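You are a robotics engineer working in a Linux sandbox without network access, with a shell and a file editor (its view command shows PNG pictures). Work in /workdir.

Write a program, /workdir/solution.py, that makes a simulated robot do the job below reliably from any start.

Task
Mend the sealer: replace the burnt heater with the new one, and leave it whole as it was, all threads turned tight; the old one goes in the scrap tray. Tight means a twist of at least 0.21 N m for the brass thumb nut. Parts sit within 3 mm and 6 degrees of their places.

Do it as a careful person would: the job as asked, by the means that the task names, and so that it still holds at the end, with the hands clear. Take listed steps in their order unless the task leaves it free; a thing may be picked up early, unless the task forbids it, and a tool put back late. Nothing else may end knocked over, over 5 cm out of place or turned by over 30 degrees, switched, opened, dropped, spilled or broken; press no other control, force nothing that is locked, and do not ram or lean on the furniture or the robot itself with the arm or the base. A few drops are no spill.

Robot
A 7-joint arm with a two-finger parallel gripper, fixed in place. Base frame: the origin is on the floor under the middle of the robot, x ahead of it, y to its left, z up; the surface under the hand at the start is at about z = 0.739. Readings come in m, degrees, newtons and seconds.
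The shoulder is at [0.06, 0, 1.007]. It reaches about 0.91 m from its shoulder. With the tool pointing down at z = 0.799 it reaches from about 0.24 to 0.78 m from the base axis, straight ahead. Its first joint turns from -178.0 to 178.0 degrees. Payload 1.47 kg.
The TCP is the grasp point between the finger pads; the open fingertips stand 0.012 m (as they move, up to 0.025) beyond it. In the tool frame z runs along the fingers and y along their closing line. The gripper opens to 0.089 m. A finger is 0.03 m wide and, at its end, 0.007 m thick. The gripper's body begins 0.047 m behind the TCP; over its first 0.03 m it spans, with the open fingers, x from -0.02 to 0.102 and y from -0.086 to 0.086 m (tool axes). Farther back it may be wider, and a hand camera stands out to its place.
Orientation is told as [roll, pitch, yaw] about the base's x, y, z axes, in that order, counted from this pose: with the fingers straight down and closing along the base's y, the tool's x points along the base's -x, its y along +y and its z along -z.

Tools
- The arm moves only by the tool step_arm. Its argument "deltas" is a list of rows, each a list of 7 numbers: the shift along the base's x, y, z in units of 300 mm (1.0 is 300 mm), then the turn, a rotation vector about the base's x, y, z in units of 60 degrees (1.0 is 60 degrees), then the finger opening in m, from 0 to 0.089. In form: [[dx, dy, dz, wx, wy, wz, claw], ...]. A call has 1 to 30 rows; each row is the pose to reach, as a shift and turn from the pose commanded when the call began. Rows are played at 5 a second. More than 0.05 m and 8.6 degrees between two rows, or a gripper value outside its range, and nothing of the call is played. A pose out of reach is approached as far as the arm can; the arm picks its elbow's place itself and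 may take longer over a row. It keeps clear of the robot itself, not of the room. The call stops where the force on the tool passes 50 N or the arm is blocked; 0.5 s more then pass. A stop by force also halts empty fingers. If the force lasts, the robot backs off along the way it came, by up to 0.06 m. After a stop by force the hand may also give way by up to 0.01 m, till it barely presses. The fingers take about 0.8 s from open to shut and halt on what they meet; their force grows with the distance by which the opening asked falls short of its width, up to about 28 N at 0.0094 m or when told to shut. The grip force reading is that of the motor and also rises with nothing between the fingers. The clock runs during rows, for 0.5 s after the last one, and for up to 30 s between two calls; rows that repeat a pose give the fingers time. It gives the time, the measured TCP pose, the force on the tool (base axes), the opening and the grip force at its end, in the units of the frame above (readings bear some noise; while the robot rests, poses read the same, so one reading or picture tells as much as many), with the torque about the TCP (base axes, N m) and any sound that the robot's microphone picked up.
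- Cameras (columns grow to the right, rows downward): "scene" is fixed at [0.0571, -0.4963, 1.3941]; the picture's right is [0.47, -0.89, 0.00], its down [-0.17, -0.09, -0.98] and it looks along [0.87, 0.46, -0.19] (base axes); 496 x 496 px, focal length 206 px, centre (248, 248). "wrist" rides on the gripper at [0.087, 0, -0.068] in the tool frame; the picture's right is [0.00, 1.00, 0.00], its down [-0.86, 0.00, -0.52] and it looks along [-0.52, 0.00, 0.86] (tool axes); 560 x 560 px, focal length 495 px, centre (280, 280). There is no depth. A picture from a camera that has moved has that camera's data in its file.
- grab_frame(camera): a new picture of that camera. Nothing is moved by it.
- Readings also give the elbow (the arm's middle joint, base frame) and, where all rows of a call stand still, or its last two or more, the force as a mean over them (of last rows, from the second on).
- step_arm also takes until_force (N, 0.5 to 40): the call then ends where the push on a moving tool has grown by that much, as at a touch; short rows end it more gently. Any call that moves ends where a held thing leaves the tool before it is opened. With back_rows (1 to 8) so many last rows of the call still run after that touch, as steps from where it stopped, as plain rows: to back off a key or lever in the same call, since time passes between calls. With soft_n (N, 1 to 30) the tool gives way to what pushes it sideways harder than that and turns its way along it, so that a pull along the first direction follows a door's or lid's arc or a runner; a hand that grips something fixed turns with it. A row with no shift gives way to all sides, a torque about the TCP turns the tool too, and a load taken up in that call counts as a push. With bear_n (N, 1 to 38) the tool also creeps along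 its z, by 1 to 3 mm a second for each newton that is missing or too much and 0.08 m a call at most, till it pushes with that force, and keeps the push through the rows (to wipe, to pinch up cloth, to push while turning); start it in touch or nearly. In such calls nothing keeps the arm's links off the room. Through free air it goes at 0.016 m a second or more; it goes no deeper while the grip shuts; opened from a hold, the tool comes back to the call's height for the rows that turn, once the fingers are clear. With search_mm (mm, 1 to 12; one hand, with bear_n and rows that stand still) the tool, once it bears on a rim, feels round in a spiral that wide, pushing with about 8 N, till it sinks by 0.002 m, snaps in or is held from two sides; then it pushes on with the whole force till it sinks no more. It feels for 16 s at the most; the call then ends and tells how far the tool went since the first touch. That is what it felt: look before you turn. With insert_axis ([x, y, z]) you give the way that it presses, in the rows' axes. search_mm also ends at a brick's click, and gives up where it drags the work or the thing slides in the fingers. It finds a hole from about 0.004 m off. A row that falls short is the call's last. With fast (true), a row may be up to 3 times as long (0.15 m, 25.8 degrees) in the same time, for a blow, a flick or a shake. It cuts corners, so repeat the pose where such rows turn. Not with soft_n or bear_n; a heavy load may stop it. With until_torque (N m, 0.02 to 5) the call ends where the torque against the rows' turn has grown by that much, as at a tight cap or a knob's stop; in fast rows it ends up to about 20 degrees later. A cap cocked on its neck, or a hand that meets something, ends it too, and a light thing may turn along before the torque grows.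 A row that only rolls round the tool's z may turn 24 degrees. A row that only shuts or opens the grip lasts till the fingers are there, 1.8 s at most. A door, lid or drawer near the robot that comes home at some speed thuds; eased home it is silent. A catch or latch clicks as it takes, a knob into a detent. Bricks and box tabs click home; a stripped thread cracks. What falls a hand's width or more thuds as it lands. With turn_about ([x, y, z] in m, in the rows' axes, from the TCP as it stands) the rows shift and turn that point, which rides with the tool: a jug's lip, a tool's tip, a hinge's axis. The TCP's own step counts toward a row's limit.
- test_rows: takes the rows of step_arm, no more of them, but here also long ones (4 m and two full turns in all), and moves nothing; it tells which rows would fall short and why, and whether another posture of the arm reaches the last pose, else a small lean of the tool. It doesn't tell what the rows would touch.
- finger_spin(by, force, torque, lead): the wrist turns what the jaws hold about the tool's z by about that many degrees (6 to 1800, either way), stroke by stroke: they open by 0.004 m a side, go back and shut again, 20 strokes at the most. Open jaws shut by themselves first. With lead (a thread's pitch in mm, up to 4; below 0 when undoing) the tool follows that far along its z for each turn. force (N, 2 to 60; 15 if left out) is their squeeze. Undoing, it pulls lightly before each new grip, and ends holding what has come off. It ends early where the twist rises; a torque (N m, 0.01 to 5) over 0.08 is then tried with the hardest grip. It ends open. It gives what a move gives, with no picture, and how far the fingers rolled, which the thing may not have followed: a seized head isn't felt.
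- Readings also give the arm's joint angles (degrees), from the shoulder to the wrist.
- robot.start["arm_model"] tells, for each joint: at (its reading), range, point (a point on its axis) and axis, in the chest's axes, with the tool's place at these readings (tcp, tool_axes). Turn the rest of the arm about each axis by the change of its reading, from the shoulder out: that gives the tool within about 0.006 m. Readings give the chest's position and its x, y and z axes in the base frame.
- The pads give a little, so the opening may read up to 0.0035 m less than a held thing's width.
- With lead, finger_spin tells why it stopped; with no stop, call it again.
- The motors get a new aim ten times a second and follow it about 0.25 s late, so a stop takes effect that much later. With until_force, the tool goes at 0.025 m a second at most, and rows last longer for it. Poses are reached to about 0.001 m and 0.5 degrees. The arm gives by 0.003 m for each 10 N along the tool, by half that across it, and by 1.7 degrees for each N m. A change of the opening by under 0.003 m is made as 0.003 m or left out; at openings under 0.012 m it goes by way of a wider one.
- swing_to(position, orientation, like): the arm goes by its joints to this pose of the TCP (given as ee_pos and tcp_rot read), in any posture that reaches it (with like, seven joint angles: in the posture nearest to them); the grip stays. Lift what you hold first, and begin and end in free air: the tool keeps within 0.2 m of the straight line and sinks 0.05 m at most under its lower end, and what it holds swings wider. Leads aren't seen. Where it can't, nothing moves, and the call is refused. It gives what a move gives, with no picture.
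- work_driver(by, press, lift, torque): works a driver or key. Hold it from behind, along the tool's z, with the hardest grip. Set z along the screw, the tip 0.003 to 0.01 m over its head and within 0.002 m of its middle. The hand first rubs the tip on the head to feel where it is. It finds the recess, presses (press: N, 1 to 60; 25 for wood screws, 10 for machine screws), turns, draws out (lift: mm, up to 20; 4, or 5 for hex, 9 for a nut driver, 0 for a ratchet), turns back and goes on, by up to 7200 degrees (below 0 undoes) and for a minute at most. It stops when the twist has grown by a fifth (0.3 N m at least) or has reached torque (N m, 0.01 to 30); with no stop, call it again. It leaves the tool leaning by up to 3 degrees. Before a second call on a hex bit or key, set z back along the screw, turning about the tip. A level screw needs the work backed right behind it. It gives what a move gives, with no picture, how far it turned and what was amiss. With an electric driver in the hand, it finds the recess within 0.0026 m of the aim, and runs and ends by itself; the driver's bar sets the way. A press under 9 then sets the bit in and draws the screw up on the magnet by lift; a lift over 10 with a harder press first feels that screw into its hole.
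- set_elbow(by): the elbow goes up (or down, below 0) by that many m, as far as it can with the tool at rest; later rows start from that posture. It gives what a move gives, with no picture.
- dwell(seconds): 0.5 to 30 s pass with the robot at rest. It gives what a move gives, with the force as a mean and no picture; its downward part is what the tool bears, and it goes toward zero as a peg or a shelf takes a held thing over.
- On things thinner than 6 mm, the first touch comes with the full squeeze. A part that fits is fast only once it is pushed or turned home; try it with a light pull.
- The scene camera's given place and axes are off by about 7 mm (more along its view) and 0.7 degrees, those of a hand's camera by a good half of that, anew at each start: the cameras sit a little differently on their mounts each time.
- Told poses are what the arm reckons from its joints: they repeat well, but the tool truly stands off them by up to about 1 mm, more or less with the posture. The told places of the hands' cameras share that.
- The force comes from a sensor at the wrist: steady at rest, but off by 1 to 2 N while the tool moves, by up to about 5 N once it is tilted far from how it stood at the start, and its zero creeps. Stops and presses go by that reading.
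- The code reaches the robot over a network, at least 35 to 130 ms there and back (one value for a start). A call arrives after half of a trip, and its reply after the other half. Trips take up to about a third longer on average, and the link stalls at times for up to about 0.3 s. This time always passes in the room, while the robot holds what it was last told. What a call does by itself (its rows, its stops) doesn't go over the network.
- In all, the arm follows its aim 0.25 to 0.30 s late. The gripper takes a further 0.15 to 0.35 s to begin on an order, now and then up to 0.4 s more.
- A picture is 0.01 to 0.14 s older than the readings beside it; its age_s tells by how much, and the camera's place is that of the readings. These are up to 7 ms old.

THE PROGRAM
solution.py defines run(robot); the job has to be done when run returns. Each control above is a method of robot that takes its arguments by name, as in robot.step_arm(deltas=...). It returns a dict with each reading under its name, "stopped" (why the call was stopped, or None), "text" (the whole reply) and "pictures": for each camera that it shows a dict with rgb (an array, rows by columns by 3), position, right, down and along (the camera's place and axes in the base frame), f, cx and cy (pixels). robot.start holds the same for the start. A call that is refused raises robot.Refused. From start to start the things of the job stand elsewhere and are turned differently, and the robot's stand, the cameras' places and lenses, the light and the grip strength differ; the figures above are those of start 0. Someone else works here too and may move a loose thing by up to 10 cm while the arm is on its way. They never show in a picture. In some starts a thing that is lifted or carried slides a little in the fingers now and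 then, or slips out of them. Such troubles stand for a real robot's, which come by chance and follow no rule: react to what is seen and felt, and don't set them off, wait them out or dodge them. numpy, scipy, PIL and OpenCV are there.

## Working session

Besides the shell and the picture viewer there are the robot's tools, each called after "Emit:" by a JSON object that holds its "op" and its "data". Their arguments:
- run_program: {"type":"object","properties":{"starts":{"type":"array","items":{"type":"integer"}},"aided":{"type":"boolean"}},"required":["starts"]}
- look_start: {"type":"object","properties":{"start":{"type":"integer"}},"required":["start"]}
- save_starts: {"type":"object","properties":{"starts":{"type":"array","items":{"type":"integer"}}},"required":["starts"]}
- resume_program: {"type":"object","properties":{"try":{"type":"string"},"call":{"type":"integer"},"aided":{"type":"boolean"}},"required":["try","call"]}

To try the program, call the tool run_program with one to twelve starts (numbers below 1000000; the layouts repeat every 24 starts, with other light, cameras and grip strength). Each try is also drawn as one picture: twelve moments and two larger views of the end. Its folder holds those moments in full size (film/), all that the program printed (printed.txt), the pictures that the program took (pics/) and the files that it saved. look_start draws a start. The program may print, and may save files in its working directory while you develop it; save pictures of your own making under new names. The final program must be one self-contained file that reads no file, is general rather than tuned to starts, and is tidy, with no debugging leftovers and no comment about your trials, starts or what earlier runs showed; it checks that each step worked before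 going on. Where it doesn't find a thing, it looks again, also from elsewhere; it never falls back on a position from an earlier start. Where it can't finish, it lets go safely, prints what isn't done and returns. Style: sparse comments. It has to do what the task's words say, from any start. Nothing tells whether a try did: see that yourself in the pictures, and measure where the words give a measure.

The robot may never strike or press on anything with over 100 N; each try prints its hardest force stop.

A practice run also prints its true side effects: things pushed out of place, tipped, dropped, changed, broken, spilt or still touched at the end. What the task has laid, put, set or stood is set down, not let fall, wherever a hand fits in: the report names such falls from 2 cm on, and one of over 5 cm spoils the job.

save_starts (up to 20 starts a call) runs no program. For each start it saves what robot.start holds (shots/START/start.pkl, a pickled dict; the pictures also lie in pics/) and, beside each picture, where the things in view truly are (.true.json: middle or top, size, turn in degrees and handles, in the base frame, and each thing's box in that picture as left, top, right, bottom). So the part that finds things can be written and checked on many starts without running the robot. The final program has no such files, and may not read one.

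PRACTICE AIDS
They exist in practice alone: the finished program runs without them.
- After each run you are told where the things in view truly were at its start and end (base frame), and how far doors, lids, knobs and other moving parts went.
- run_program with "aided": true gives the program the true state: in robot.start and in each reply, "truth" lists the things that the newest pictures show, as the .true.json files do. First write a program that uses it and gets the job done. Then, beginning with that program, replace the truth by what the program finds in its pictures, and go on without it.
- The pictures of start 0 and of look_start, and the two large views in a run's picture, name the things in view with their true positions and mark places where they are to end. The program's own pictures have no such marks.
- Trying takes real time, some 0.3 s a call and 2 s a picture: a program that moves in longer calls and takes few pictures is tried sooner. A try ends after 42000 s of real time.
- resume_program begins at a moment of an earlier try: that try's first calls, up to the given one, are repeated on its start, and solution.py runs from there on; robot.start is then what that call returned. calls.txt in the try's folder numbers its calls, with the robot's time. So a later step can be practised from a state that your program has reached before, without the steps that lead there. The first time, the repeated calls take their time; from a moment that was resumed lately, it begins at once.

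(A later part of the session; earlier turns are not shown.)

```bash
cd /workdir && cat src/c_arm.py src/d_parts.py
```

```text
SHOULDER = np.array([0.06, 0.0, 1.007])
ARM_SPAN, HAND_LENGTH, WRIST_OFFSET = 0.649, 0.2467, 0.076


def azimuth(point):
    return yaw_of(point - SHOULDER)


def spare_reach(tcp, axes):
    to_shoulder = SHOULDER - (tcp - HAND_LENGTH * axes[:, 2])
    along = to_shoulder @ axes[:, 2]
    return ARM_SPAN - np.hypot(along, np.linalg.norm(to_shoulder - along * axes[:, 2]) - WRIST_OFFSET)


def hand_yaw(axes):
    return yaw_of(axes[:, 1]) - 90


def wrist_roll(tcp, axes):
    """About what the last joint reads with the elbow up."""
    return wrap(azimuth(tcp) - hand_yaw(axes) + 180)


def leaned_into_reach(tcp, axes):
    for lean in range(0, 60, 2):
        leaned = turn(heading(azimuth(tcp) - 90) * lean) @ axes
        if spare_reach(tcp, leaned) > 0.012:
            break
    return leaned


def hand_clearance(tcp, axes, gap, obstacles):
    """Least distance from the fingers, and from the rest of the hand, to the obstacle points."""
    local = (obstacles - tcp) @ axes
    local[:, 1] = np.abs(local[:, 1])
    tip, inner = tip_length(gap), gap / 2
    boxes = np.array([[[-0.015, inner, tip - 0.035], [0.015, inner + 0.011, tip]],
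                      [[-0.02, inner, -0.06], [0.02, max(0.06, inner + 0.042), tip - 0.035]],
                      [[-0.04, 0.0, -0.3], [0.04, 0.06, -0.077]],
                      [[-0.02, 0.0, -0.14], [0.11, 0.045, -0.047]]])
    outside = np.maximum(boxes[:, None, 0] - local, local - boxes[:, None, 1])
    distances = (np.linalg.norm(outside.clip(0), axis=-1) + outside.max(-1).clip(None, 0)).min(1)
    return distances[0], distances[1:].min()


def path_between(start, end, step=0.04, angle=8.0):
    """Poses along a straight line that turn the way round which the last joint allows."""
    (a, a_axes), (b, b_axes) = start, end
    spin = azimuth(b) - azimuth(a) - wrist_roll(b, b_axes) + wrist_roll(a, a_axes)
    tilt = turn_between(a_axes, turn(-UP * spin) @ b_axes)
    count = int(max(np.linalg.norm(b - a) / step, np.linalg.norm(tilt + UP * spin) / angle)) + 1
    return [(a + (b - a) * t, turn(UP * spin * t) @ turn(tilt * t) @ a_axes)
            for t in np.arange(1, count + 1) / count]


class Arm:
    """Absolute moves on top of the robot's relative ones."""

    def __init__(self, robot):
        self.robot = robot
        self.mount = np.zeros(6)
        self.claw = OPEN
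        self.read(robot.start)
        self.aim, self.aim_axes = self.tcp, self.axes

    def read(self, reply):
        self.tcp = np.array(reply["ee_pos"], float)
        self.axes = Rotation.from_euler("xyz", reply["tcp_rot"], degrees=True).as_matrix() @ DOWN
        self.force = np.array(reply.get("mean force", reply["wrist_force"]), float)
        self.torque = np.array(reply["torque"], float)
        self.gap = reply["finger_gap"]
        self.joints = reply["joint angles"]

    def follow(self, poses, rest=0, **options):
        """Play these poses; gives the reason if the robot stopped on the way."""
        poses = list(poses) + [poses[-1]] * rest
        while poses:
            rows = []
            for tcp, axes in poses[:30]:
                spin = turn_between(self.aim_axes, axes)
                if np.linalg.norm(spin) > 150:
                    break
                rows.append([*map(float, (tcp - self.aim) / 0.3), *map(float, spin / 60), self.claw])
            reply = self.robot.step_arm(deltas=rows, **options)
            self.read(reply)
            self.aim, self.aim_axes = poses[len(rows) - 1]
            poses = poses[len(rows):]
            if reply["stopped"] or np.linalg.norm(self.aim - self.tcp) > 0.012:
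                self.aim, self.aim_axes = self.tcp, self.axes
                return reply["stopped"] or "the arm fell short"
        return None

    def move(self, tcp=None, axes=None, step=0.04, angle=8.0, rest=0, **options):
        end = (self.aim if tcp is None else tcp, self.aim_axes if axes is None else axes)
        return self.follow(path_between((self.aim, self.aim_axes), end, step, angle), rest, **options)

    def travel(self, tcp=None, axes=None, **options):
        stopped = self.move(tcp, axes, **options)
        if stopped:
            raise Failure(f"a move was stopped ({stopped})")

    def settle(self, tcp=None, axes=None, step=0.03):
        """Go to a pose in free air and take out what the arm misses it by."""
        self.travel(tcp, axes, step=step, rest=1)
        tcp, axes = self.aim, self.aim_axes
        for _ in range(3):
            miss, twist = tcp - self.tcp, turn_between(self.axes, axes)
            if np.linalg.norm(miss) < 0.00035 and np.linalg.norm(twist) < 0.3:
                break
            self.travel(tcp + 0.8 * miss, turn(0.8 * twist) @ axes)
            self.aim, self.aim_axes = tcp, axes

    def jaws(self, opening):
        self.claw = float(min(opening, OPEN))
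        self.follow([(self.aim, self.aim_axes)])

    def swing(self, tcp, axes):
        """Go by the joints, into the posture with the elbow up."""
        angles = Rotation.from_matrix(axes @ DOWN).as_euler("xyz", degrees=True)
        like = [azimuth(tcp), 10.0, 0.0, 75.0, 0.0, 75.0, wrist_roll(tcp, axes)]
        reply = self.robot.swing_to(position=tcp.tolist(), orientation=angles.tolist(), like=like)
        self.read(reply)
        self.aim, self.aim_axes = self.tcp, self.axes

    def look(self):
        reply = self.robot.grab_frame(camera="wrist")
        return View(reply["pictures"]["wrist"], self.tcp, self.axes, self.gap, self.mount)


def joined(*outlines):
    return tuple(np.concatenate(part) for part in zip(*outlines))


def hole(outline, x=0.0):
    return outline[0] + [x, 0.0, 0.0], -outline[1]


# size: length, breadth, height; width: across the grip; depth: of the fingertips below the top;
# outline, face, colour: how the top looks; period: the turn after which it is the same again, 0 if round.
Kind = namedtuple("Kind", "size width depth outline face colour period")
NUT = Kind((0.03, 0.03, 0.015), 0.0295, 0.0125, joined(circle(NUT_RIM, 60), hole(circle(0.004, 16))),
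           circle(0.009, 12)[0], is_yellow, 0)
COLLAR = Kind((0.032, 0.032, 0.012), 0.032, 0.01, joined(circle(0.0157, 60), hole(circle(0.0115, 40))),
              circle(0.0137, 16)[0], is_yellow, 0)
WHEEL = Kind((0.068, 0.068, 0.027), 0.036, 0.0125,
             joined(circle(0.0177, 60), hole(polygon(circle(0.0112, 6)[0][:, :2], 0.0016))),
             circle(0.0145, 16)[0], is_grey, 60)
HEATER = Kind((0.055, 0.055, 0.022), 0.055, 0.015, joined(circle(0.027, 72), hole(circle(0.011, 36))),
              circle(0.019, 16)[0], is_red, 0)
BURNT = HEATER._replace(colour=is_dark)
BRIDGE = Kind((0.228, 0.028, 0.01), 0.028, 0.0085,
              joined(rectangle(0.228, 0.028, 0.006), *(hole(circle(BEARING_RIM, 24), u) for u in (-SHAFT_U, SHAFT_U)),
                     *(hole(circle(0.005, 16), u) for u in (-STUD_U, STUD_U))),
              lattice([-0.08, -0.06, 0.0, 0.06, 0.08], [-0.007, 0.007], [0.0]), is_grey, 180)
TRAY = Kind((0.12, 0.1, 0.03), 0.0, 0.0, rectangle(0.12, 0.1, 0.006),
            lattice([-0.045, 0.0, 0.045], [-0.035, 0.0, 0.035], [0.0]), is_yellow, 180)
TRAY_FLOOR = 0.004


class Part:
    """A loose thing: `place` is the middle of its top, `seat` where that is in the sealer."""

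    def __init__(self, name, kind, seat=None, seat_yaw=0.0, pin_top=None, fitted=True):
        self.name, self.kind = name, kind
        self.seat, self.seat_yaw, self.pin_top = seat, seat_yaw, pin_top
        self.place, self.yaw = (seat if fitted else None), seat_yaw
        self.fitted = fitted


def body_points(kind, place, yaw):
    length, breadth, height = kind.size
    if kind is TRAY:
        rim = np.concatenate([rectangle(length, breadth, 0.008)[0], rectangle(0.108, 0.088, 0.004)[0]])
    else:
        rim = circle(length / 2, 24)[0] if length == breadth else rectangle(length, breadth, 0.008)[0]
    rim = place + rim @ turn(UP * yaw).T
    return np.concatenate([rim, rim - UP * height / 2])


def sealer_points(sealer):
    local = [rectangle(0.285, 0.108, 0.008)[0] + UP * 0.008]
    local += [rectangle(0.24, 0.08, 0.008)[0] + UP * height for height in (0.024, BASE_TOP)]
    local.append(rectangle(0.228, 0.028, 0.008)[0] + UP * BRIDGE_TOP)
    for side in (-1, 1):
        local += [circle(0.034, 24)[0] + [side * SHAFT_U, 0, height] for height in (0.06, 0.085)]
        local += [circle(0.015, 10)[0] + [side * STUD_U, 0, height] for height in np.linspace(0.06, STUD_TOP, 6)]
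    return sealer.points(np.concatenate(local))


def find_part(view, kind, centre, half):
    """Sightings (score, place, yaw) of a level part whose top is as high as centre, the best first."""
    cell = np.clip(np.linalg.norm(centre - view.eye) / view.focal * 1.3, half / 200, None)
    yaws = np.arange(0, kind.period, np.clip(np.degrees(2.5 * cell / kind.size[0]), 1.5, 4)) if kind.period else (0.0,)
    sightings = []
    for score, place, yaw in match_outline(view, kind.outline, kind.face, kind.colour, centre, half,
                                           max(cell, kind.size[0] / 150), yaws):
        place, yaw, share = fit_outline(view, kind.outline, place, yaw, bool(kind.period), 0.001 + kind.size[0] / 150)
        sightings.append((score, place, yaw, share))
    return sightings


def grasp_pose(kind, place, yaw, lean):
    """The hand's pose with the fingers' lowest corner at the part's gripping depth."""
    axes = hand_axes(yaw, lean)
    depth = min(kind.depth + 0.00025 * lean, kind.size[2] - 0.0015, max(kind.depth, kind.size[2] - 0.0025))
    corner = place - UP * depth + heading(yaw) * 0.015 * np.cos(np.radians(lean)) * (1 - lean / 70)
    return corner - axes @ [-0.015, 0.0, tip_length(kind.width)], axes
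```

```bash
cd /workdir && cat src/e_job.py src/z_dev.py lib.py
```

```text
PITCH = 0.00125
THREAD = 0.0075


class Job:
    def __init__(self, robot):
        self.arm = Arm(robot)
        self.sealer = self.bench = self.held = None
        self.fixtures = np.zeros((0, 3))
        self.parts = []

    # Looking

    def survey(self):
        arm, views = self.arm, []
        start = azimuth(arm.tcp)
        arm.swing(SHOULDER + heading(start) * 0.5 + UP * 0.24, hand_axes(start + 180, 20))
        for direction in np.linspace(-82, 62, 7)[::1 if start < -10 else -1]:
            arm.swing(SHOULDER + heading(direction) * 0.61 + UP * 0.26, hand_axes(direction + 180, 34))
            arm.move()
            views.append(arm.look())
        return views

    def look_from(self, tcp, axes):
        self.arm.travel(tcp, leaned_into_reach(tcp, axes), rest=2)
        return self.arm.look()

    def measure_sealer(self):
        arm, sealer = self.arm, self.sealer
        left, right = hand_axes(sealer.yaw + 90), hand_axes(sealer.yaw - 90)
        direction = azimuth(sealer.origin)
        for middle in np.linspace(azimuth(arm.tcp), direction, 3)[1:]:
            arm.swing(SHOULDER + heading(middle) * 0.55 + UP * 0.2, hand_axes(middle + 180, 20))
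        front = self.look_from(sealer.at(-0.06, -0.16, 0.23), turn(heading(sealer.yaw - 90) * 42) @ left)
        arm.swing(sealer.at(-0.04, -0.03, 0.27), leaned_into_reach(sealer.at(-0.04, -0.03, 0.27), left))
        views = [self.look_from(sealer.at(-0.04, -0.01, 0.27), left)]
        if calibrate([front] + views, sealer, arm.mount, False) > 1.5:
            raise Failure("the sealer could not be measured")
        views += [self.look_from(sealer.at(u, 0, 0.185), left) for u in (-STUD_U, STUD_U)]
        arm.travel(sealer.at(0.04, -0.05, 0.27), leaned_into_reach(sealer.at(0.04, -0.05, 0.27), left))
        arm.travel(axes=leaned_into_reach(arm.aim, right))
        views.append(self.look_from(sealer.at(0.04, -0.01, 0.27), right))
        views += [self.look_from(sealer.at(u, 0, 0.185), right) for u in (STUD_U, -STUD_U)]
        if calibrate([front] + views, sealer, arm.mount, False) > 1.0:
            raise Failure("the sealer could not be measured")
        arm.claw = 0.0
        arm.travel(sealer.at(0, 0, 0.185), right)
        arm.settle(sealer.at(0, 0, BRIDGE_TOP + tip_length(0) + 0.007))
        if not arm.move(arm.aim - UP * 0.015, step=0.0008, until_force=3):
            raise Failure("the bridge was not felt")
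        sealer.origin[2] = arm.tcp[2] - tip_length(0) - BRIDGE_TOP - 0.0003
        calibrate(views, sealer, arm.mount, True)
        arm.travel(sealer.at(0, 0, 0.185), right)
        arm.claw = OPEN
        arm.travel(sealer.at(0, -0.06, 0.2))
        return front

    def burnt_side(self, front):
        reds = []
        for side in (-1, 1):
            wall = circle(0.0275, 36)[0][22:33] + [side * SHAFT_U, 0.0, 0.055]
            reds.append(is_red(front.sample(self.sealer.points(wall))[0]).mean())
        if max(reds) < 0.5 or min(reds) > 0.25:
            raise Failure(f"the burnt heater could not be told from the sound one {reds}")
        return -1 if reds[0] < reds[1] else 1

    def prepare(self):
        views = self.survey()
        self.sealer = sealer = spot_sealer(views, BENCH_GUESS)
        side = self.burnt_side(self.measure_sealer())
        self.bench = BenchMap(views, sealer)
        self.leaflet = self.bench.leaflet(sealer.yaw)
        self.fixtures = np.concatenate([sealer_points(sealer), self.leaflet])
        self.work_yaw = yaw = sealer.yaw + 90 * side
        studs, shafts = (sealer.at(height=top)[2] for top in (STUD_TOP, BRIDGE_TOP))
        self.nuts = [Part(f"{name} thumb nut", NUT, sealer.at(u, 0, NUT_TOP), yaw, studs)
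                     for name, u in (("left", STUD_U), ("right", -STUD_U))]
        self.bridge = Part("bridge", BRIDGE, sealer.at(0, 0, BRIDGE_TOP), yaw, studs)
        self.collar = Part("collar", COLLAR, sealer.at(side * SHAFT_U, 0, 0.111), yaw, shafts)
        self.wheel = Part("wheel", WHEEL, sealer.at(side * SHAFT_U, 0, 0.099), yaw, shafts)
        self.old = Part("burnt heater", BURNT, sealer.at(side * SHAFT_U, 0, 0.072), yaw, shafts)
        self.new = Part("new heater", HEATER, self.old.seat, yaw, shafts, fitted=False)
        self.tray = Part("scrap tray", TRAY, fitted=False)
        self.parts = self.nuts + [self.bridge, self.collar, self.wheel, self.old, self.new, self.tray]
        for part in (self.new, self.tray):
            found = [s for view in views for s in find_part(view, part.kind, view.ground(view.middle, self.top_on_bench(part)), 0.36)]
            _, part.place, part.yaw, _ = max(found, key=lambda s: s[0])

    def top_on_bench(self, part):
        return self.sealer.origin[2] + part.kind.size[2]

    def sight(self, part, half=0.04):
        found = find_part(self.arm.look(), part.kind, part.place, half)
        if not found:
            raise Failure("not seen")
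        _, part.place, yaw, _ = found[0]
        if part.kind.period:
            part.yaw += wrap(yaw - part.yaw, part.kind.period)

    # Planning

    def obstacles(self, without=None):
        loose = [body_points(part.kind, part.place, part.yaw) for part in self.parts
                 if not part.fitted and part.place is not None and part not in (without, self.held)]
        return np.concatenate([self.fixtures] + loose)

    def best_pose(self, options, gap, obstacles, rise=0.04):
        """Of options (cost, tcp, axes, ...) the cheapest that is in reach and leaves the hand room."""
        best, best_cost = None, np.inf
        for option in sorted(options, key=lambda option: option[0]):
            cost, tcp, axes = option[:3]
            if cost >= best_cost:
                break
            reach = min(spare_reach(tcp, axes), spare_reach(tcp + UP * rise, axes))
            if reach < 0.005 or abs(wrist_roll(tcp, axes)) > 135:
                continue
            fingers, body = hand_clearance(tcp, axes, gap, obstacles)
            if fingers < 0.001 or body < 0.004:
                continue
            cost += 400 * max(0, 0.008 - fingers) + 150 * max(0, 0.025 - body) + 150 * max(0, 0.02 - reach)
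            if cost < best_cost:
                best, best_cost = option, cost
        return best

    def go_over(self, tcp, axes):
        """Rise, cross above everything on the bench and come down to a pose in free air."""
        arm = self.arm
        hang = 0.045 if self.held is self.wheel else 0.035
        low = max(arm.aim[2], tcp[2], self.sealer.origin[2] + 0.045 + hang)
        high = max(low, self.sealer.origin[2] + STUD_TOP + 0.012 + hang)
        obstacles = self.obstacles()
        best, best_room = None, -np.inf
        for height, inward in ((low, 0.0), (high, 0.0), (high, 0.07), (high, 0.15), (high + 0.05, 0.25)):
            ends = [(np.array([*point[:2], height]), turned) for point, turned in ((arm.aim, arm.aim_axes), (tcp, axes))]
            inner = [(point - heading(azimuth(point)) * np.clip(np.hypot(*point[:2]) - 0.5, 0, inward), turned)
                     for point, turned in ends] if inward else []
            stops = [(arm.aim, arm.aim_axes), ends[0], *inner, ends[1], (tcp, axes)]
            for index in (1, -2):
                while spare_reach(*stops[index]) < 0.004:
                    stops[index] = (stops[index][0] - heading(azimuth(stops[index][0])) * 0.003, stops[index][1])
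            legs = [path_between(a, b) for a, b in zip(stops, stops[1:])]
            room = min(min(self.room_at(*pose, obstacles), 10 * spare_reach(*pose)) for leg in legs[1:-1] for pose in leg)
            if room > best_room:
                best, best_room = legs, room
            if room > (0.03 if height < high else 0.009):
                break
        stopped = arm.follow([pose for leg in best for pose in leg + leg[-1:]])
        if stopped:
            raise Failure(f"a move was stopped ({stopped})")

    def room_at(self, tcp, axes, obstacles):
        room = min(hand_clearance(tcp, axes, self.arm.gap, obstacles))
        if self.held:
            local = (obstacles - tcp - axes @ self.hold) @ axes @ self.hold_axes + UP * self.held.kind.size[2] / 2
            room = min(room, np.linalg.norm((np.abs(local) - np.array(self.held.kind.size) / 2).clip(0), axis=1).min())
        if len(self.leaflet):
            room = min(room, min(hand_clearance(tcp, axes, self.arm.gap, self.leaflet)) - 0.015)
        return room

    def carrying_pose(self, place, yaw):
        """The hand's pose that puts the held part level at this place."""
        axes = turn(UP * yaw) @ self.hold_axes.T
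        return place - axes @ self.hold, axes

    def held_place(self):
        return self.arm.tcp + self.arm.axes @ self.hold

    # Handling

    def close_on(self, part):
        arm = self.arm
        arm.jaws(0.0)
        if abs(arm.gap - part.kind.width) > 0.003:
            raise Failure(f"the {part.name} was not gripped")
        self.held = part
        self.hold = (part.place - arm.tcp) @ arm.axes * [1, 0, 1]
        self.hold_axes = arm.axes.T @ turn(UP * (part.yaw if part.kind is WHEEL else hand_yaw(arm.axes)))

    def reach_down(self, part, tcp, axes):
        arm = self.arm
        above = part.pin_top if part.fitted else part.place[2]
        arm.claw = min(OPEN, part.kind.width + 0.016)
        arm.settle(tcp + UP * (above - part.place[2] + 0.025), axes)
        if arm.move(tcp, step=0.004, until_force=6):
            raise Failure(f"the fingers met something at the {part.name}")
        arm.settle()

    def draw_off(self, part):
        arm = self.arm
        clear = part.pin_top + part.kind.size[2] + 0.006
        if arm.move(arm.aim + UP * (clear - self.held_place()[2]), step=0.003, until_force=18):
            raise Failure(f"the {part.name} sticks")
        part.fitted = False
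        arm.move(rest=1)
        arm.look()

    def lift_off(self, part):
        tcp, axes = grasp_pose(part.kind, part.seat, self.work_yaw, 0)
        self.arm.claw = OPEN
        self.go_over(np.array([*tcp[:2], self.sealer.origin[2] + 0.18]), axes)
        self.arm.look()
        self.reach_down(part, tcp, axes)
        self.close_on(part)
        self.arm.look()
        self.draw_off(part)

    def set_down(self, place, yaw, slack=0.016):
        arm, part = self.arm, self.held
        tcp, axes = self.carrying_pose(place, yaw)
        self.go_over(tcp + UP * 0.04, axes)
        arm.settle()
        arm.look()
        if arm.move(tcp + UP * 0.005, step=0.005, until_force=5):
            raise Failure("something is in the way")
        if not arm.move(tcp - UP * 0.006, step=0.001, until_force=4):
            raise Failure("no touch")
        part.place, part.yaw, self.held = place, yaw, None
        arm.jaws(part.kind.width + slack)
        arm.travel(tcp + UP * 0.05, step=0.02)

    def lay_aside(self, part):
        sealer, obstacles, options = self.sealer, self.obstacles(), []
        for u, back in lattice(np.arange(-0.34, 0.35, 0.02), np.arange(-0.26, 0.01, 0.02)):
            place = sealer.at(u, back, part.kind.size[2])
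            rim = body_points(part.kind, place, self.work_yaw)[::3]
            room = cKDTree(obstacles[:, :2]).query(np.vstack([rim, place])[:, :2])[0].min()
            edge = self.bench.margin(rim).min()
            if room < 0.025 or edge < 0.02 or np.linalg.norm((place - self.tray.place)[:2]) < 0.1:
                continue
            cost = 5 * np.linalg.norm(place - part.seat) + 60 * max(0, 0.055 - room) + 20 * max(0, 0.11 - edge)
            for spin in (0,) if part.kind is BRIDGE else (0, 45, 90, -45, -90):
                yaw = self.work_yaw + spin
                options.append((cost + abs(spin) / 100, *self.carrying_pose(place, yaw), place, yaw))
        best = self.best_pose(options, OPEN, obstacles)
        if best is None:
            raise Failure(f"there is no room for the {part.name}")
        self.set_down(*best[3:])

    def plan_grasp(self, part, leans):
        yaws = part.yaw + np.arange(0, 360, 180 if part.kind is BRIDGE else 15)
        options = [(abs(wrap(yaw - self.work_yaw)) / 100 + abs(lean - leans[0]) / 15, *grasp_pose(part.kind, part.place, yaw, lean))
                   for yaw in yaws for lean in leans]
        best = self.best_pose(options, part.kind.width + 0.016, self.obstacles(part), 0.06)
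        if best is None:
            raise Failure(f"the hand cannot get at the {part.name}")
        return best[1:]

    def pick_up(self, part, leans=(0, 6, 12, 18, 25, 32, 40)):
        arm = self.arm
        for _ in range(3):
            tcp, axes = self.plan_grasp(part, leans)
            arm.claw = OPEN
            self.go_over(tcp + UP * 0.06, axes)
            arm.move(rest=1)
            before = part.place
            self.sight(part)
            if np.linalg.norm(part.place - before) < 0.015:
                break
        self.reach_down(part, *self.plan_grasp(part, leans))
        self.close_on(part)
        arm.look()
        arm.travel(arm.aim + UP * 0.03, step=0.015)

    def tray_options(self, pose_for):
        tray = self.tray
        middle = tray.place + UP * (TRAY_FLOOR - TRAY.size[2] + BURNT.size[2])
        places = [middle - heading(azimuth(middle)) * nearer for nearer in (0.0, 0.005, 0.009)]
        return [(index / 3, *pose_for(place, yaw), place, yaw)
                for index, place in enumerate(places) for yaw in tray.yaw + np.arange(0, 360, 10)]

    def scrap(self):
        old = self.old
        gap = BURNT.width + 0.007
        best = self.best_pose(self.tray_options(self.carrying_pose), gap, self.obstacles())
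        if best is None:
            self.lay_aside(old)
            options = [(option[0] + lean / 30, *option[1:3], lean) for lean in range(0, 56, 5)
                       for option in self.tray_options(lambda place, yaw: grasp_pose(BURNT, place, yaw, lean))]
            lean = self.best_pose(options, gap, self.obstacles(old))[3]
            self.pick_up(old, (lean,))
            best = self.best_pose(self.tray_options(self.carrying_pose), gap, self.obstacles())
        self.go_over(best[1] + UP * 0.12 - heading(azimuth(best[1])) * 0.04, best[2])
        self.arm.move(rest=1)
        self.sight(self.tray)
        best = self.best_pose(self.tray_options(self.carrying_pose), gap, self.obstacles())
        self.set_down(*best[3:], slack=0.007)

    def slide_on(self, part, yaw, short=0.0):
        arm = self.arm
        tcp, axes = self.carrying_pose(part.seat + UP * short, yaw)
        travel = part.pin_top + part.kind.size[2] - part.seat[2] - short
        self.go_over(tcp + UP * (travel + 0.012), axes)
        arm.settle(tcp + UP * (travel + 0.004))
        arm.look()
        arm.move(tcp - UP * 0.005, step=0.0012, until_force=8)
        if abs(arm.tcp[2] - tcp[2]) > 0.002:
            arm.look()
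            raise Failure(f"the {part.name} did not go on {arm.tcp[2] - tcp[2]}")
        arm.look()

    def let_go(self, part):
        arm = self.arm
        part.place, part.yaw, part.fitted, self.held = part.seat, part.seat_yaw, True, None
        arm.jaws(part.kind.width + 0.014)
        arm.travel(np.array([*arm.aim[:2], self.sealer.origin[2] + 0.178]), step=0.015)

    def fit(self, part):
        self.pick_up(part)
        yaw = part.seat_yaw
        if part.kind is WHEEL:
            yaw = min(yaw + np.arange(0, 360, 60), key=lambda yaw: abs(wrap(hand_yaw(self.carrying_pose(part.seat, yaw)[1]) - self.work_yaw)))
        self.slide_on(part, yaw)
        self.let_go(part)

    # Threads

    def stroke_plan(self, nut):
        """The least lean, and the widest range of hand yaws, with which this nut can be turned."""
        middle = azimuth(nut.seat) + 180
        spins = np.arange(-110, 111, 10)
        best = None
        for lean in (0, 6, 10, 14, 18):
            free = []
            for spin in spins:
                tcp, axes = grasp_pose(NUT, nut.seat, middle + spin, lean)
                room = min(hand_clearance(tcp, axes, 0.04, self.leaflet)) if len(self.leaflet) else 1.0
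                free.append(spare_reach(tcp + UP * 0.03, axes) > 0.006 and room > 0.012)
            labels, count = ndimage.label(free)
            if count:
                run = spins[labels == np.bincount(labels)[1:].argmax() + 1]
                if best is None or np.ptp(run) > best[2] - best[1]:
                    best = (lean, middle + run[0], middle + run[-1])
                if np.ptp(run) >= 100:
                    break
        if best is None or best[2] - best[1] < 30:
            raise Failure(f"the {nut.name} is out of reach")
        return best

    def stroke(self, nut, lean, start, end, height, rise=0.0, pace=None, **options):
        pace = pace or (8.0 if lean else 20.0)
        steps = np.linspace(0, 1, int(abs(end - start) / pace) + 2)[1:]
        poses = [grasp_pose(NUT, nut.seat + UP * (height + rise * t), start + (end - start) * t, lean) for t in steps]
        return self.arm.follow(poses, fast=pace > 8.5, **options)

    def unscrew(self, nut):
        arm = self.arm
        lean, first, last = self.stroke_plan(nut)
        tcp, axes = grasp_pose(NUT, nut.seat, first, lean)
        self.go_over(tcp + UP * 0.03, axes)
        self.reach_down(nut, tcp, axes)
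        height, turned = 0.0, 0.0
        while turned < 12 * 360:
            nut.place = nut.seat + UP * min(height, THREAD)
            self.close_on(nut)
            rise = min(PITCH * (last - first) / 360, THREAD + 0.0005 - height)
            if turned == 0:
                self.stroke(nut, lean, first, first + 20, height, pace=4)
                self.stroke(nut, lean, first + 20, last, height, rise)
            else:
                self.stroke(nut, lean, first, last, height, rise)
            height, turned = height + rise, turned + last - first
            if turned > 5 * 360:
                arm.look()
                if not arm.move(arm.aim + UP * 0.006, step=0.001, until_force=8):
                    return self.draw_off(nut)
            self.held = None
            arm.jaws(NUT.width + 0.009)
            self.stroke(nut, lean, last, first, height)
            arm.settle()
        raise Failure(f"the {nut.name} did not come off")

    def screw_on(self, nut):
        arm = self.arm
        lean, last, first = self.stroke_plan(nut)
        self.pick_up(nut, (lean,))
        self.slide_on(nut, first, THREAD)
        height, turned = self.held_place()[2] - nut.seat[2] - 0.0006, 0.0
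        while turned < 12 * 360:
            rise = max(PITCH * (last - first) / 360, -height)
            stopped = self.stroke(nut, lean, first, last, height, rise, pace=5 if turned > 4 * 360 else None, until_torque=0.15)
            if stopped:
                break
            height, turned = height + rise, turned + first - last
            if turned < 700: arm.look()
            arm.jaws(NUT.width + 0.009)
            self.stroke(nut, lean, last, first, height)
            arm.settle()
            arm.jaws(0.0)
        arm.look()
        arm.jaws(NUT.width + 0.009)
        yaw = (first + last) / 2 + 20
        arm.settle(*grasp_pose(NUT, nut.seat, yaw, lean))
        arm.move(rest=2)
        nut.place = nut.seat
        self.close_on(nut)
        for k in range(14):
            self.stroke(nut, lean, yaw, yaw - 2, 0.0, rest=1)
            yaw -= 2
            if arm.torque[2] > 0.42: break
        arm.look()
        self.let_go(nut)

    def mend(self):
        self.prepare()
        for nut in self.nuts:
            self.unscrew(nut)
            self.lay_aside(nut)
        for part in (self.bridge, self.collar, self.wheel):
            self.lift_off(part)
            self.lay_aside(part)
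        self.lift_off(self.old)
        self.scrap()
        for part in (self.new, self.wheel, self.collar, self.bridge):
            self.fit(part)
        for nut in self.nuts:
            self.screw_on(nut)


def run(robot):
    Job(robot).mend()


# ---- development hooks ----
import pickle, sys, traceback
_run = run
_LOG = []
_JOB = []
_NAMES = {'brass thumb nut':'nut','bearing bridge':'bridge','bronze wheel collar':'collar','knurled fin wheel':'wheel','burnt heater':'old','heater':'heater','scrap tray':'tray','insulating washer':'washer','leaflet':'leaflet'}
def _where():
    f = sys._getframe(2); names = []
    while f:
        n = f.f_code.co_name
        if n in ('mend', 'run'): break
        if n not in ('follow', 'move', 'wrapped', '<listcomp>', '<lambda>', 'look', '_look'): names.append(n)
        f = f.f_back
    return '.'.join(names[::-1])
def _log(s):
    _LOG.append(s)
class _Spy:
    def __init__(self, robot):
        self._r = robot; self.start = robot.start; self.Refused = robot.Refused; self.n = 0; self.last = None
    def __getattr__(self, name):
        def wrapped(**kw):
            self.n += 1
            r = self.last = getattr(self._r, name)(**kw)
            if 'ee_pos' in r:
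                j = _JOB[0] if _JOB else None
                p = np.array(r['ee_pos']); F = np.array(r['wrist_force'])
                if j is not None and j.sealer is not None:
                    M = np.array([heading(j.sealer.yaw + 90), heading(j.sealer.yaw), UP]); p = M @ (p - j.sealer.origin); F = M @ F
                extra = [l for l in r['text'].split('\n') if l.startswith('heard')]
                f = lambda v, k: ','.join(f'{x:.{k}f}' for x in v)
                q = r['joint angles']
                _log(f"{self.n} t{r['time_s']:.0f} {_where()} p{f(p*1000,1)} r{f(r['tcp_rot'],1)} F{f(F,1)} T{f(r['torque'],2)} g{r['finger_gap']*1000:.1f} q{q[2]:.0f},{q[3]:.0f},{q[6]:.0f} {' '.join(extra)} {(r['stopped'] or '')[:62]}")
            return r
        return wrapped
_init = Job.__init__
def _job_init(self, robot):
    _init(self, robot); _JOB.append(self)
Job.__init__ = _job_init
_arm_look = Arm.look
def _look(self):
    v = _arm_look(self); r = self.robot.last; j = _JOB[0]; w = _where()
    d = dict(pic=dict(r['pictures']['wrist']), pos=self.tcp, rot=self.axes, gap=self.gap, truth=r.get('truth'), mount=self.mount.copy(), where=w,
             sealer=j.sealer and (j.sealer.origin.copy(), j.sealer.yaw), held=j.held and (j.held.name, j.hold, j.hold_axes),
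             parts={p.name: (p.place, p.yaw, p.fitted) for p in j.parts})
    f = sys._getframe(1)
    while f and 'part' not in f.f_locals and 'nut' not in f.f_locals: f = f.f_back
    d['part'] = f and getattr(f.f_locals.get('part', f.f_locals.get('nut')), 'name', None)
    pickle.dump(d, open(f'{self.robot.n:04d}.pkl', 'wb'))
    s = f'{self.robot.n} LOOK {w} {d["part"]}'
    if j.held and r.get('truth'):
        c = j.held_place() - self.axes @ j.hold_axes[:, 2] * j.held.kind.size[2] / 2
        t = min((t for t in r['truth'] if 'centre' in t), key=lambda t: np.linalg.norm(t['centre'] - c))
        s += f" true-held {_NAMES.get(t['name'])} {np.round((t['centre'] - c) @ self.axes * 1000, 1)} yaw {t['yaw']} tilt {t['tilt']}"
    _log(s)
    return v
Arm.look = _look
def run(robot):
    try:
        _run(_Spy(robot))
    except Exception:
        _log(traceback.format_exc()); print(traceback.format_exc()[-200:])
    finally:
        open('log.txt', 'w').write('\n'.join(_LOG) + '\n')
import glob,pickle,time,sys
exec(''.join(open(f).read() for f in sorted(glob.glob('/workdir/src/[a-y]_*.py'))))
np.set_printoptions(precision=2,suppress=True,linewidth=200)
K={'left thumb nut':NUT,'right thumb nut':NUT,'bridge':BRIDGE,'collar':COLLAR,'wheel':WHEEL,'burnt heater':BURNT,'new heater':HEATER,'scrap tray':TRAY}
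TN={'left thumb nut':'brass thumb nut','right thumb nut':'brass thumb nut','bridge':'bearing bridge','collar':'bronze wheel collar','wheel':'knurled fin wheel','burnt heater':'burnt heater','new heater':'heater','scrap tray':'scrap tray'}
def shots(pat):
    for f in sorted(glob.glob(f'/workdir/runs/{pat}/[0-9]*.pkl')):
        d=pickle.load(open(f,'rb')); d['id']=f.split('/')[-2].replace('_start','s')+'/'+f[-8:-4]; yield d
def mk(d): return View(d['pic'],d['pos'],d['rot'],d['gap'],d['mount'])
```

```bash
cd /workdir && ls runs | tail -8; ls runs/008_start13 | grep -v pkl; wc -l runs/008_start*/log.txt; tail -25 runs/008_start0/log.txt | cut -c1-220
```

```text
007_start5
007_start6
007_start7
007_start8
007_start9
008_start0
008_start13
008_start5
calls.txt
film
film.png
log.txt
pics
printed.txt
solution.py
   415 runs/008_start0/log.txt
   640 runs/008_start13/log.txt
   489 runs/008_start5/log.txt
  1544 total
391 t535 scrap.pick_up.reach_down.settle.travel p-196.0,-159.7,27.8 r0.1,19.9,103.2 F0.3,-0.7,-0.3 T-0.03,-0.09,0.04 g70.7 q-16,107,62  
392 t536 scrap.pick_up.reach_down.settle.travel p-196.0,-160.5,27.6 r0.2,19.9,103.2 F0.3,-0.7,-0.1 T-0.02,-0.08,0.04 g70.7 q-16,107,62  
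393 t537 scrap.pick_up.reach_down.settle.travel p-196.0,-159.8,28.9 r0.1,19.9,103.2 F0.3,-0.4,-0.1 T-0.04,-0.06,0.04 g70.7 q-16,107,62  
394 t538 scrap.pick_up.reach_down.settle.travel p-197.2,-160.3,27.8 r0.1,19.9,103.2 F0.1,-0.5,0.0 T0.00,-0.05,0.04 g70.7 q-16,107,62  
395 t540 scrap.pick_up.close_on.jaws p-196.5,-159.9,28.1 r0.0,20.1,103.2 F0.3,-0.1,2.7 T-0.06,-0.02,0.04 g54.7 q-17,107,62  
396 LOOK scrap.pick_up burnt heater true-held old [-0.  -0.4 -0.8] yaw -77.0 tilt 0
397 t541 scrap.pick_up.travel p-196.4,-159.9,57.7 r0.0,20.1,103.2 F0.3,-0.3,-1.9 T-0.02,-0.05,0.04 g54.7 q-17,107,61  
398 t542 scrap.go_over p-196.7,-160.1,185.3 r-0.2,20.1,102.9 F-0.1,-0.3,-0.3 T0.03,-0.05,0.05 g0.0 q-18,103,57 heard: thud stopped in row 5: the held thing left the tool; the commanded 
Traceback (most recent call last):
  File "solution.py", line 1056, in run
    _run(_Spy(robot))
    ~~~~^^^^^^^^^^^^^
  File "solution.py", line 995, in run
    Job(robot).mend()
    ~~~~~~~~~~~~~~~^^
  File "solution.py", line 987, in mend
    self.scrap()
    ~~~~~~~~~~^^
  File "solution.py", line 857, in scrap
    self.go_over(best[1] + UP * 0.12 - heading(azimuth(best[1])) * 0.04, best[2])
    ~~~~~~~~~~~~^^^^^^^^^^^^^^^^^^^^^^^^^^^^^^^^^^^^^^^^^^^^^^^^^^^^^^^^^^^^^^^^^
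  File "solution.py", line 724, in go_over
    raise Failure(f"a move was stopped ({stopped})")
<run_path>.Failure: a move was stopped (stopped in row 5: the held thing left the tool; the commanded pose is now the measured one)
```

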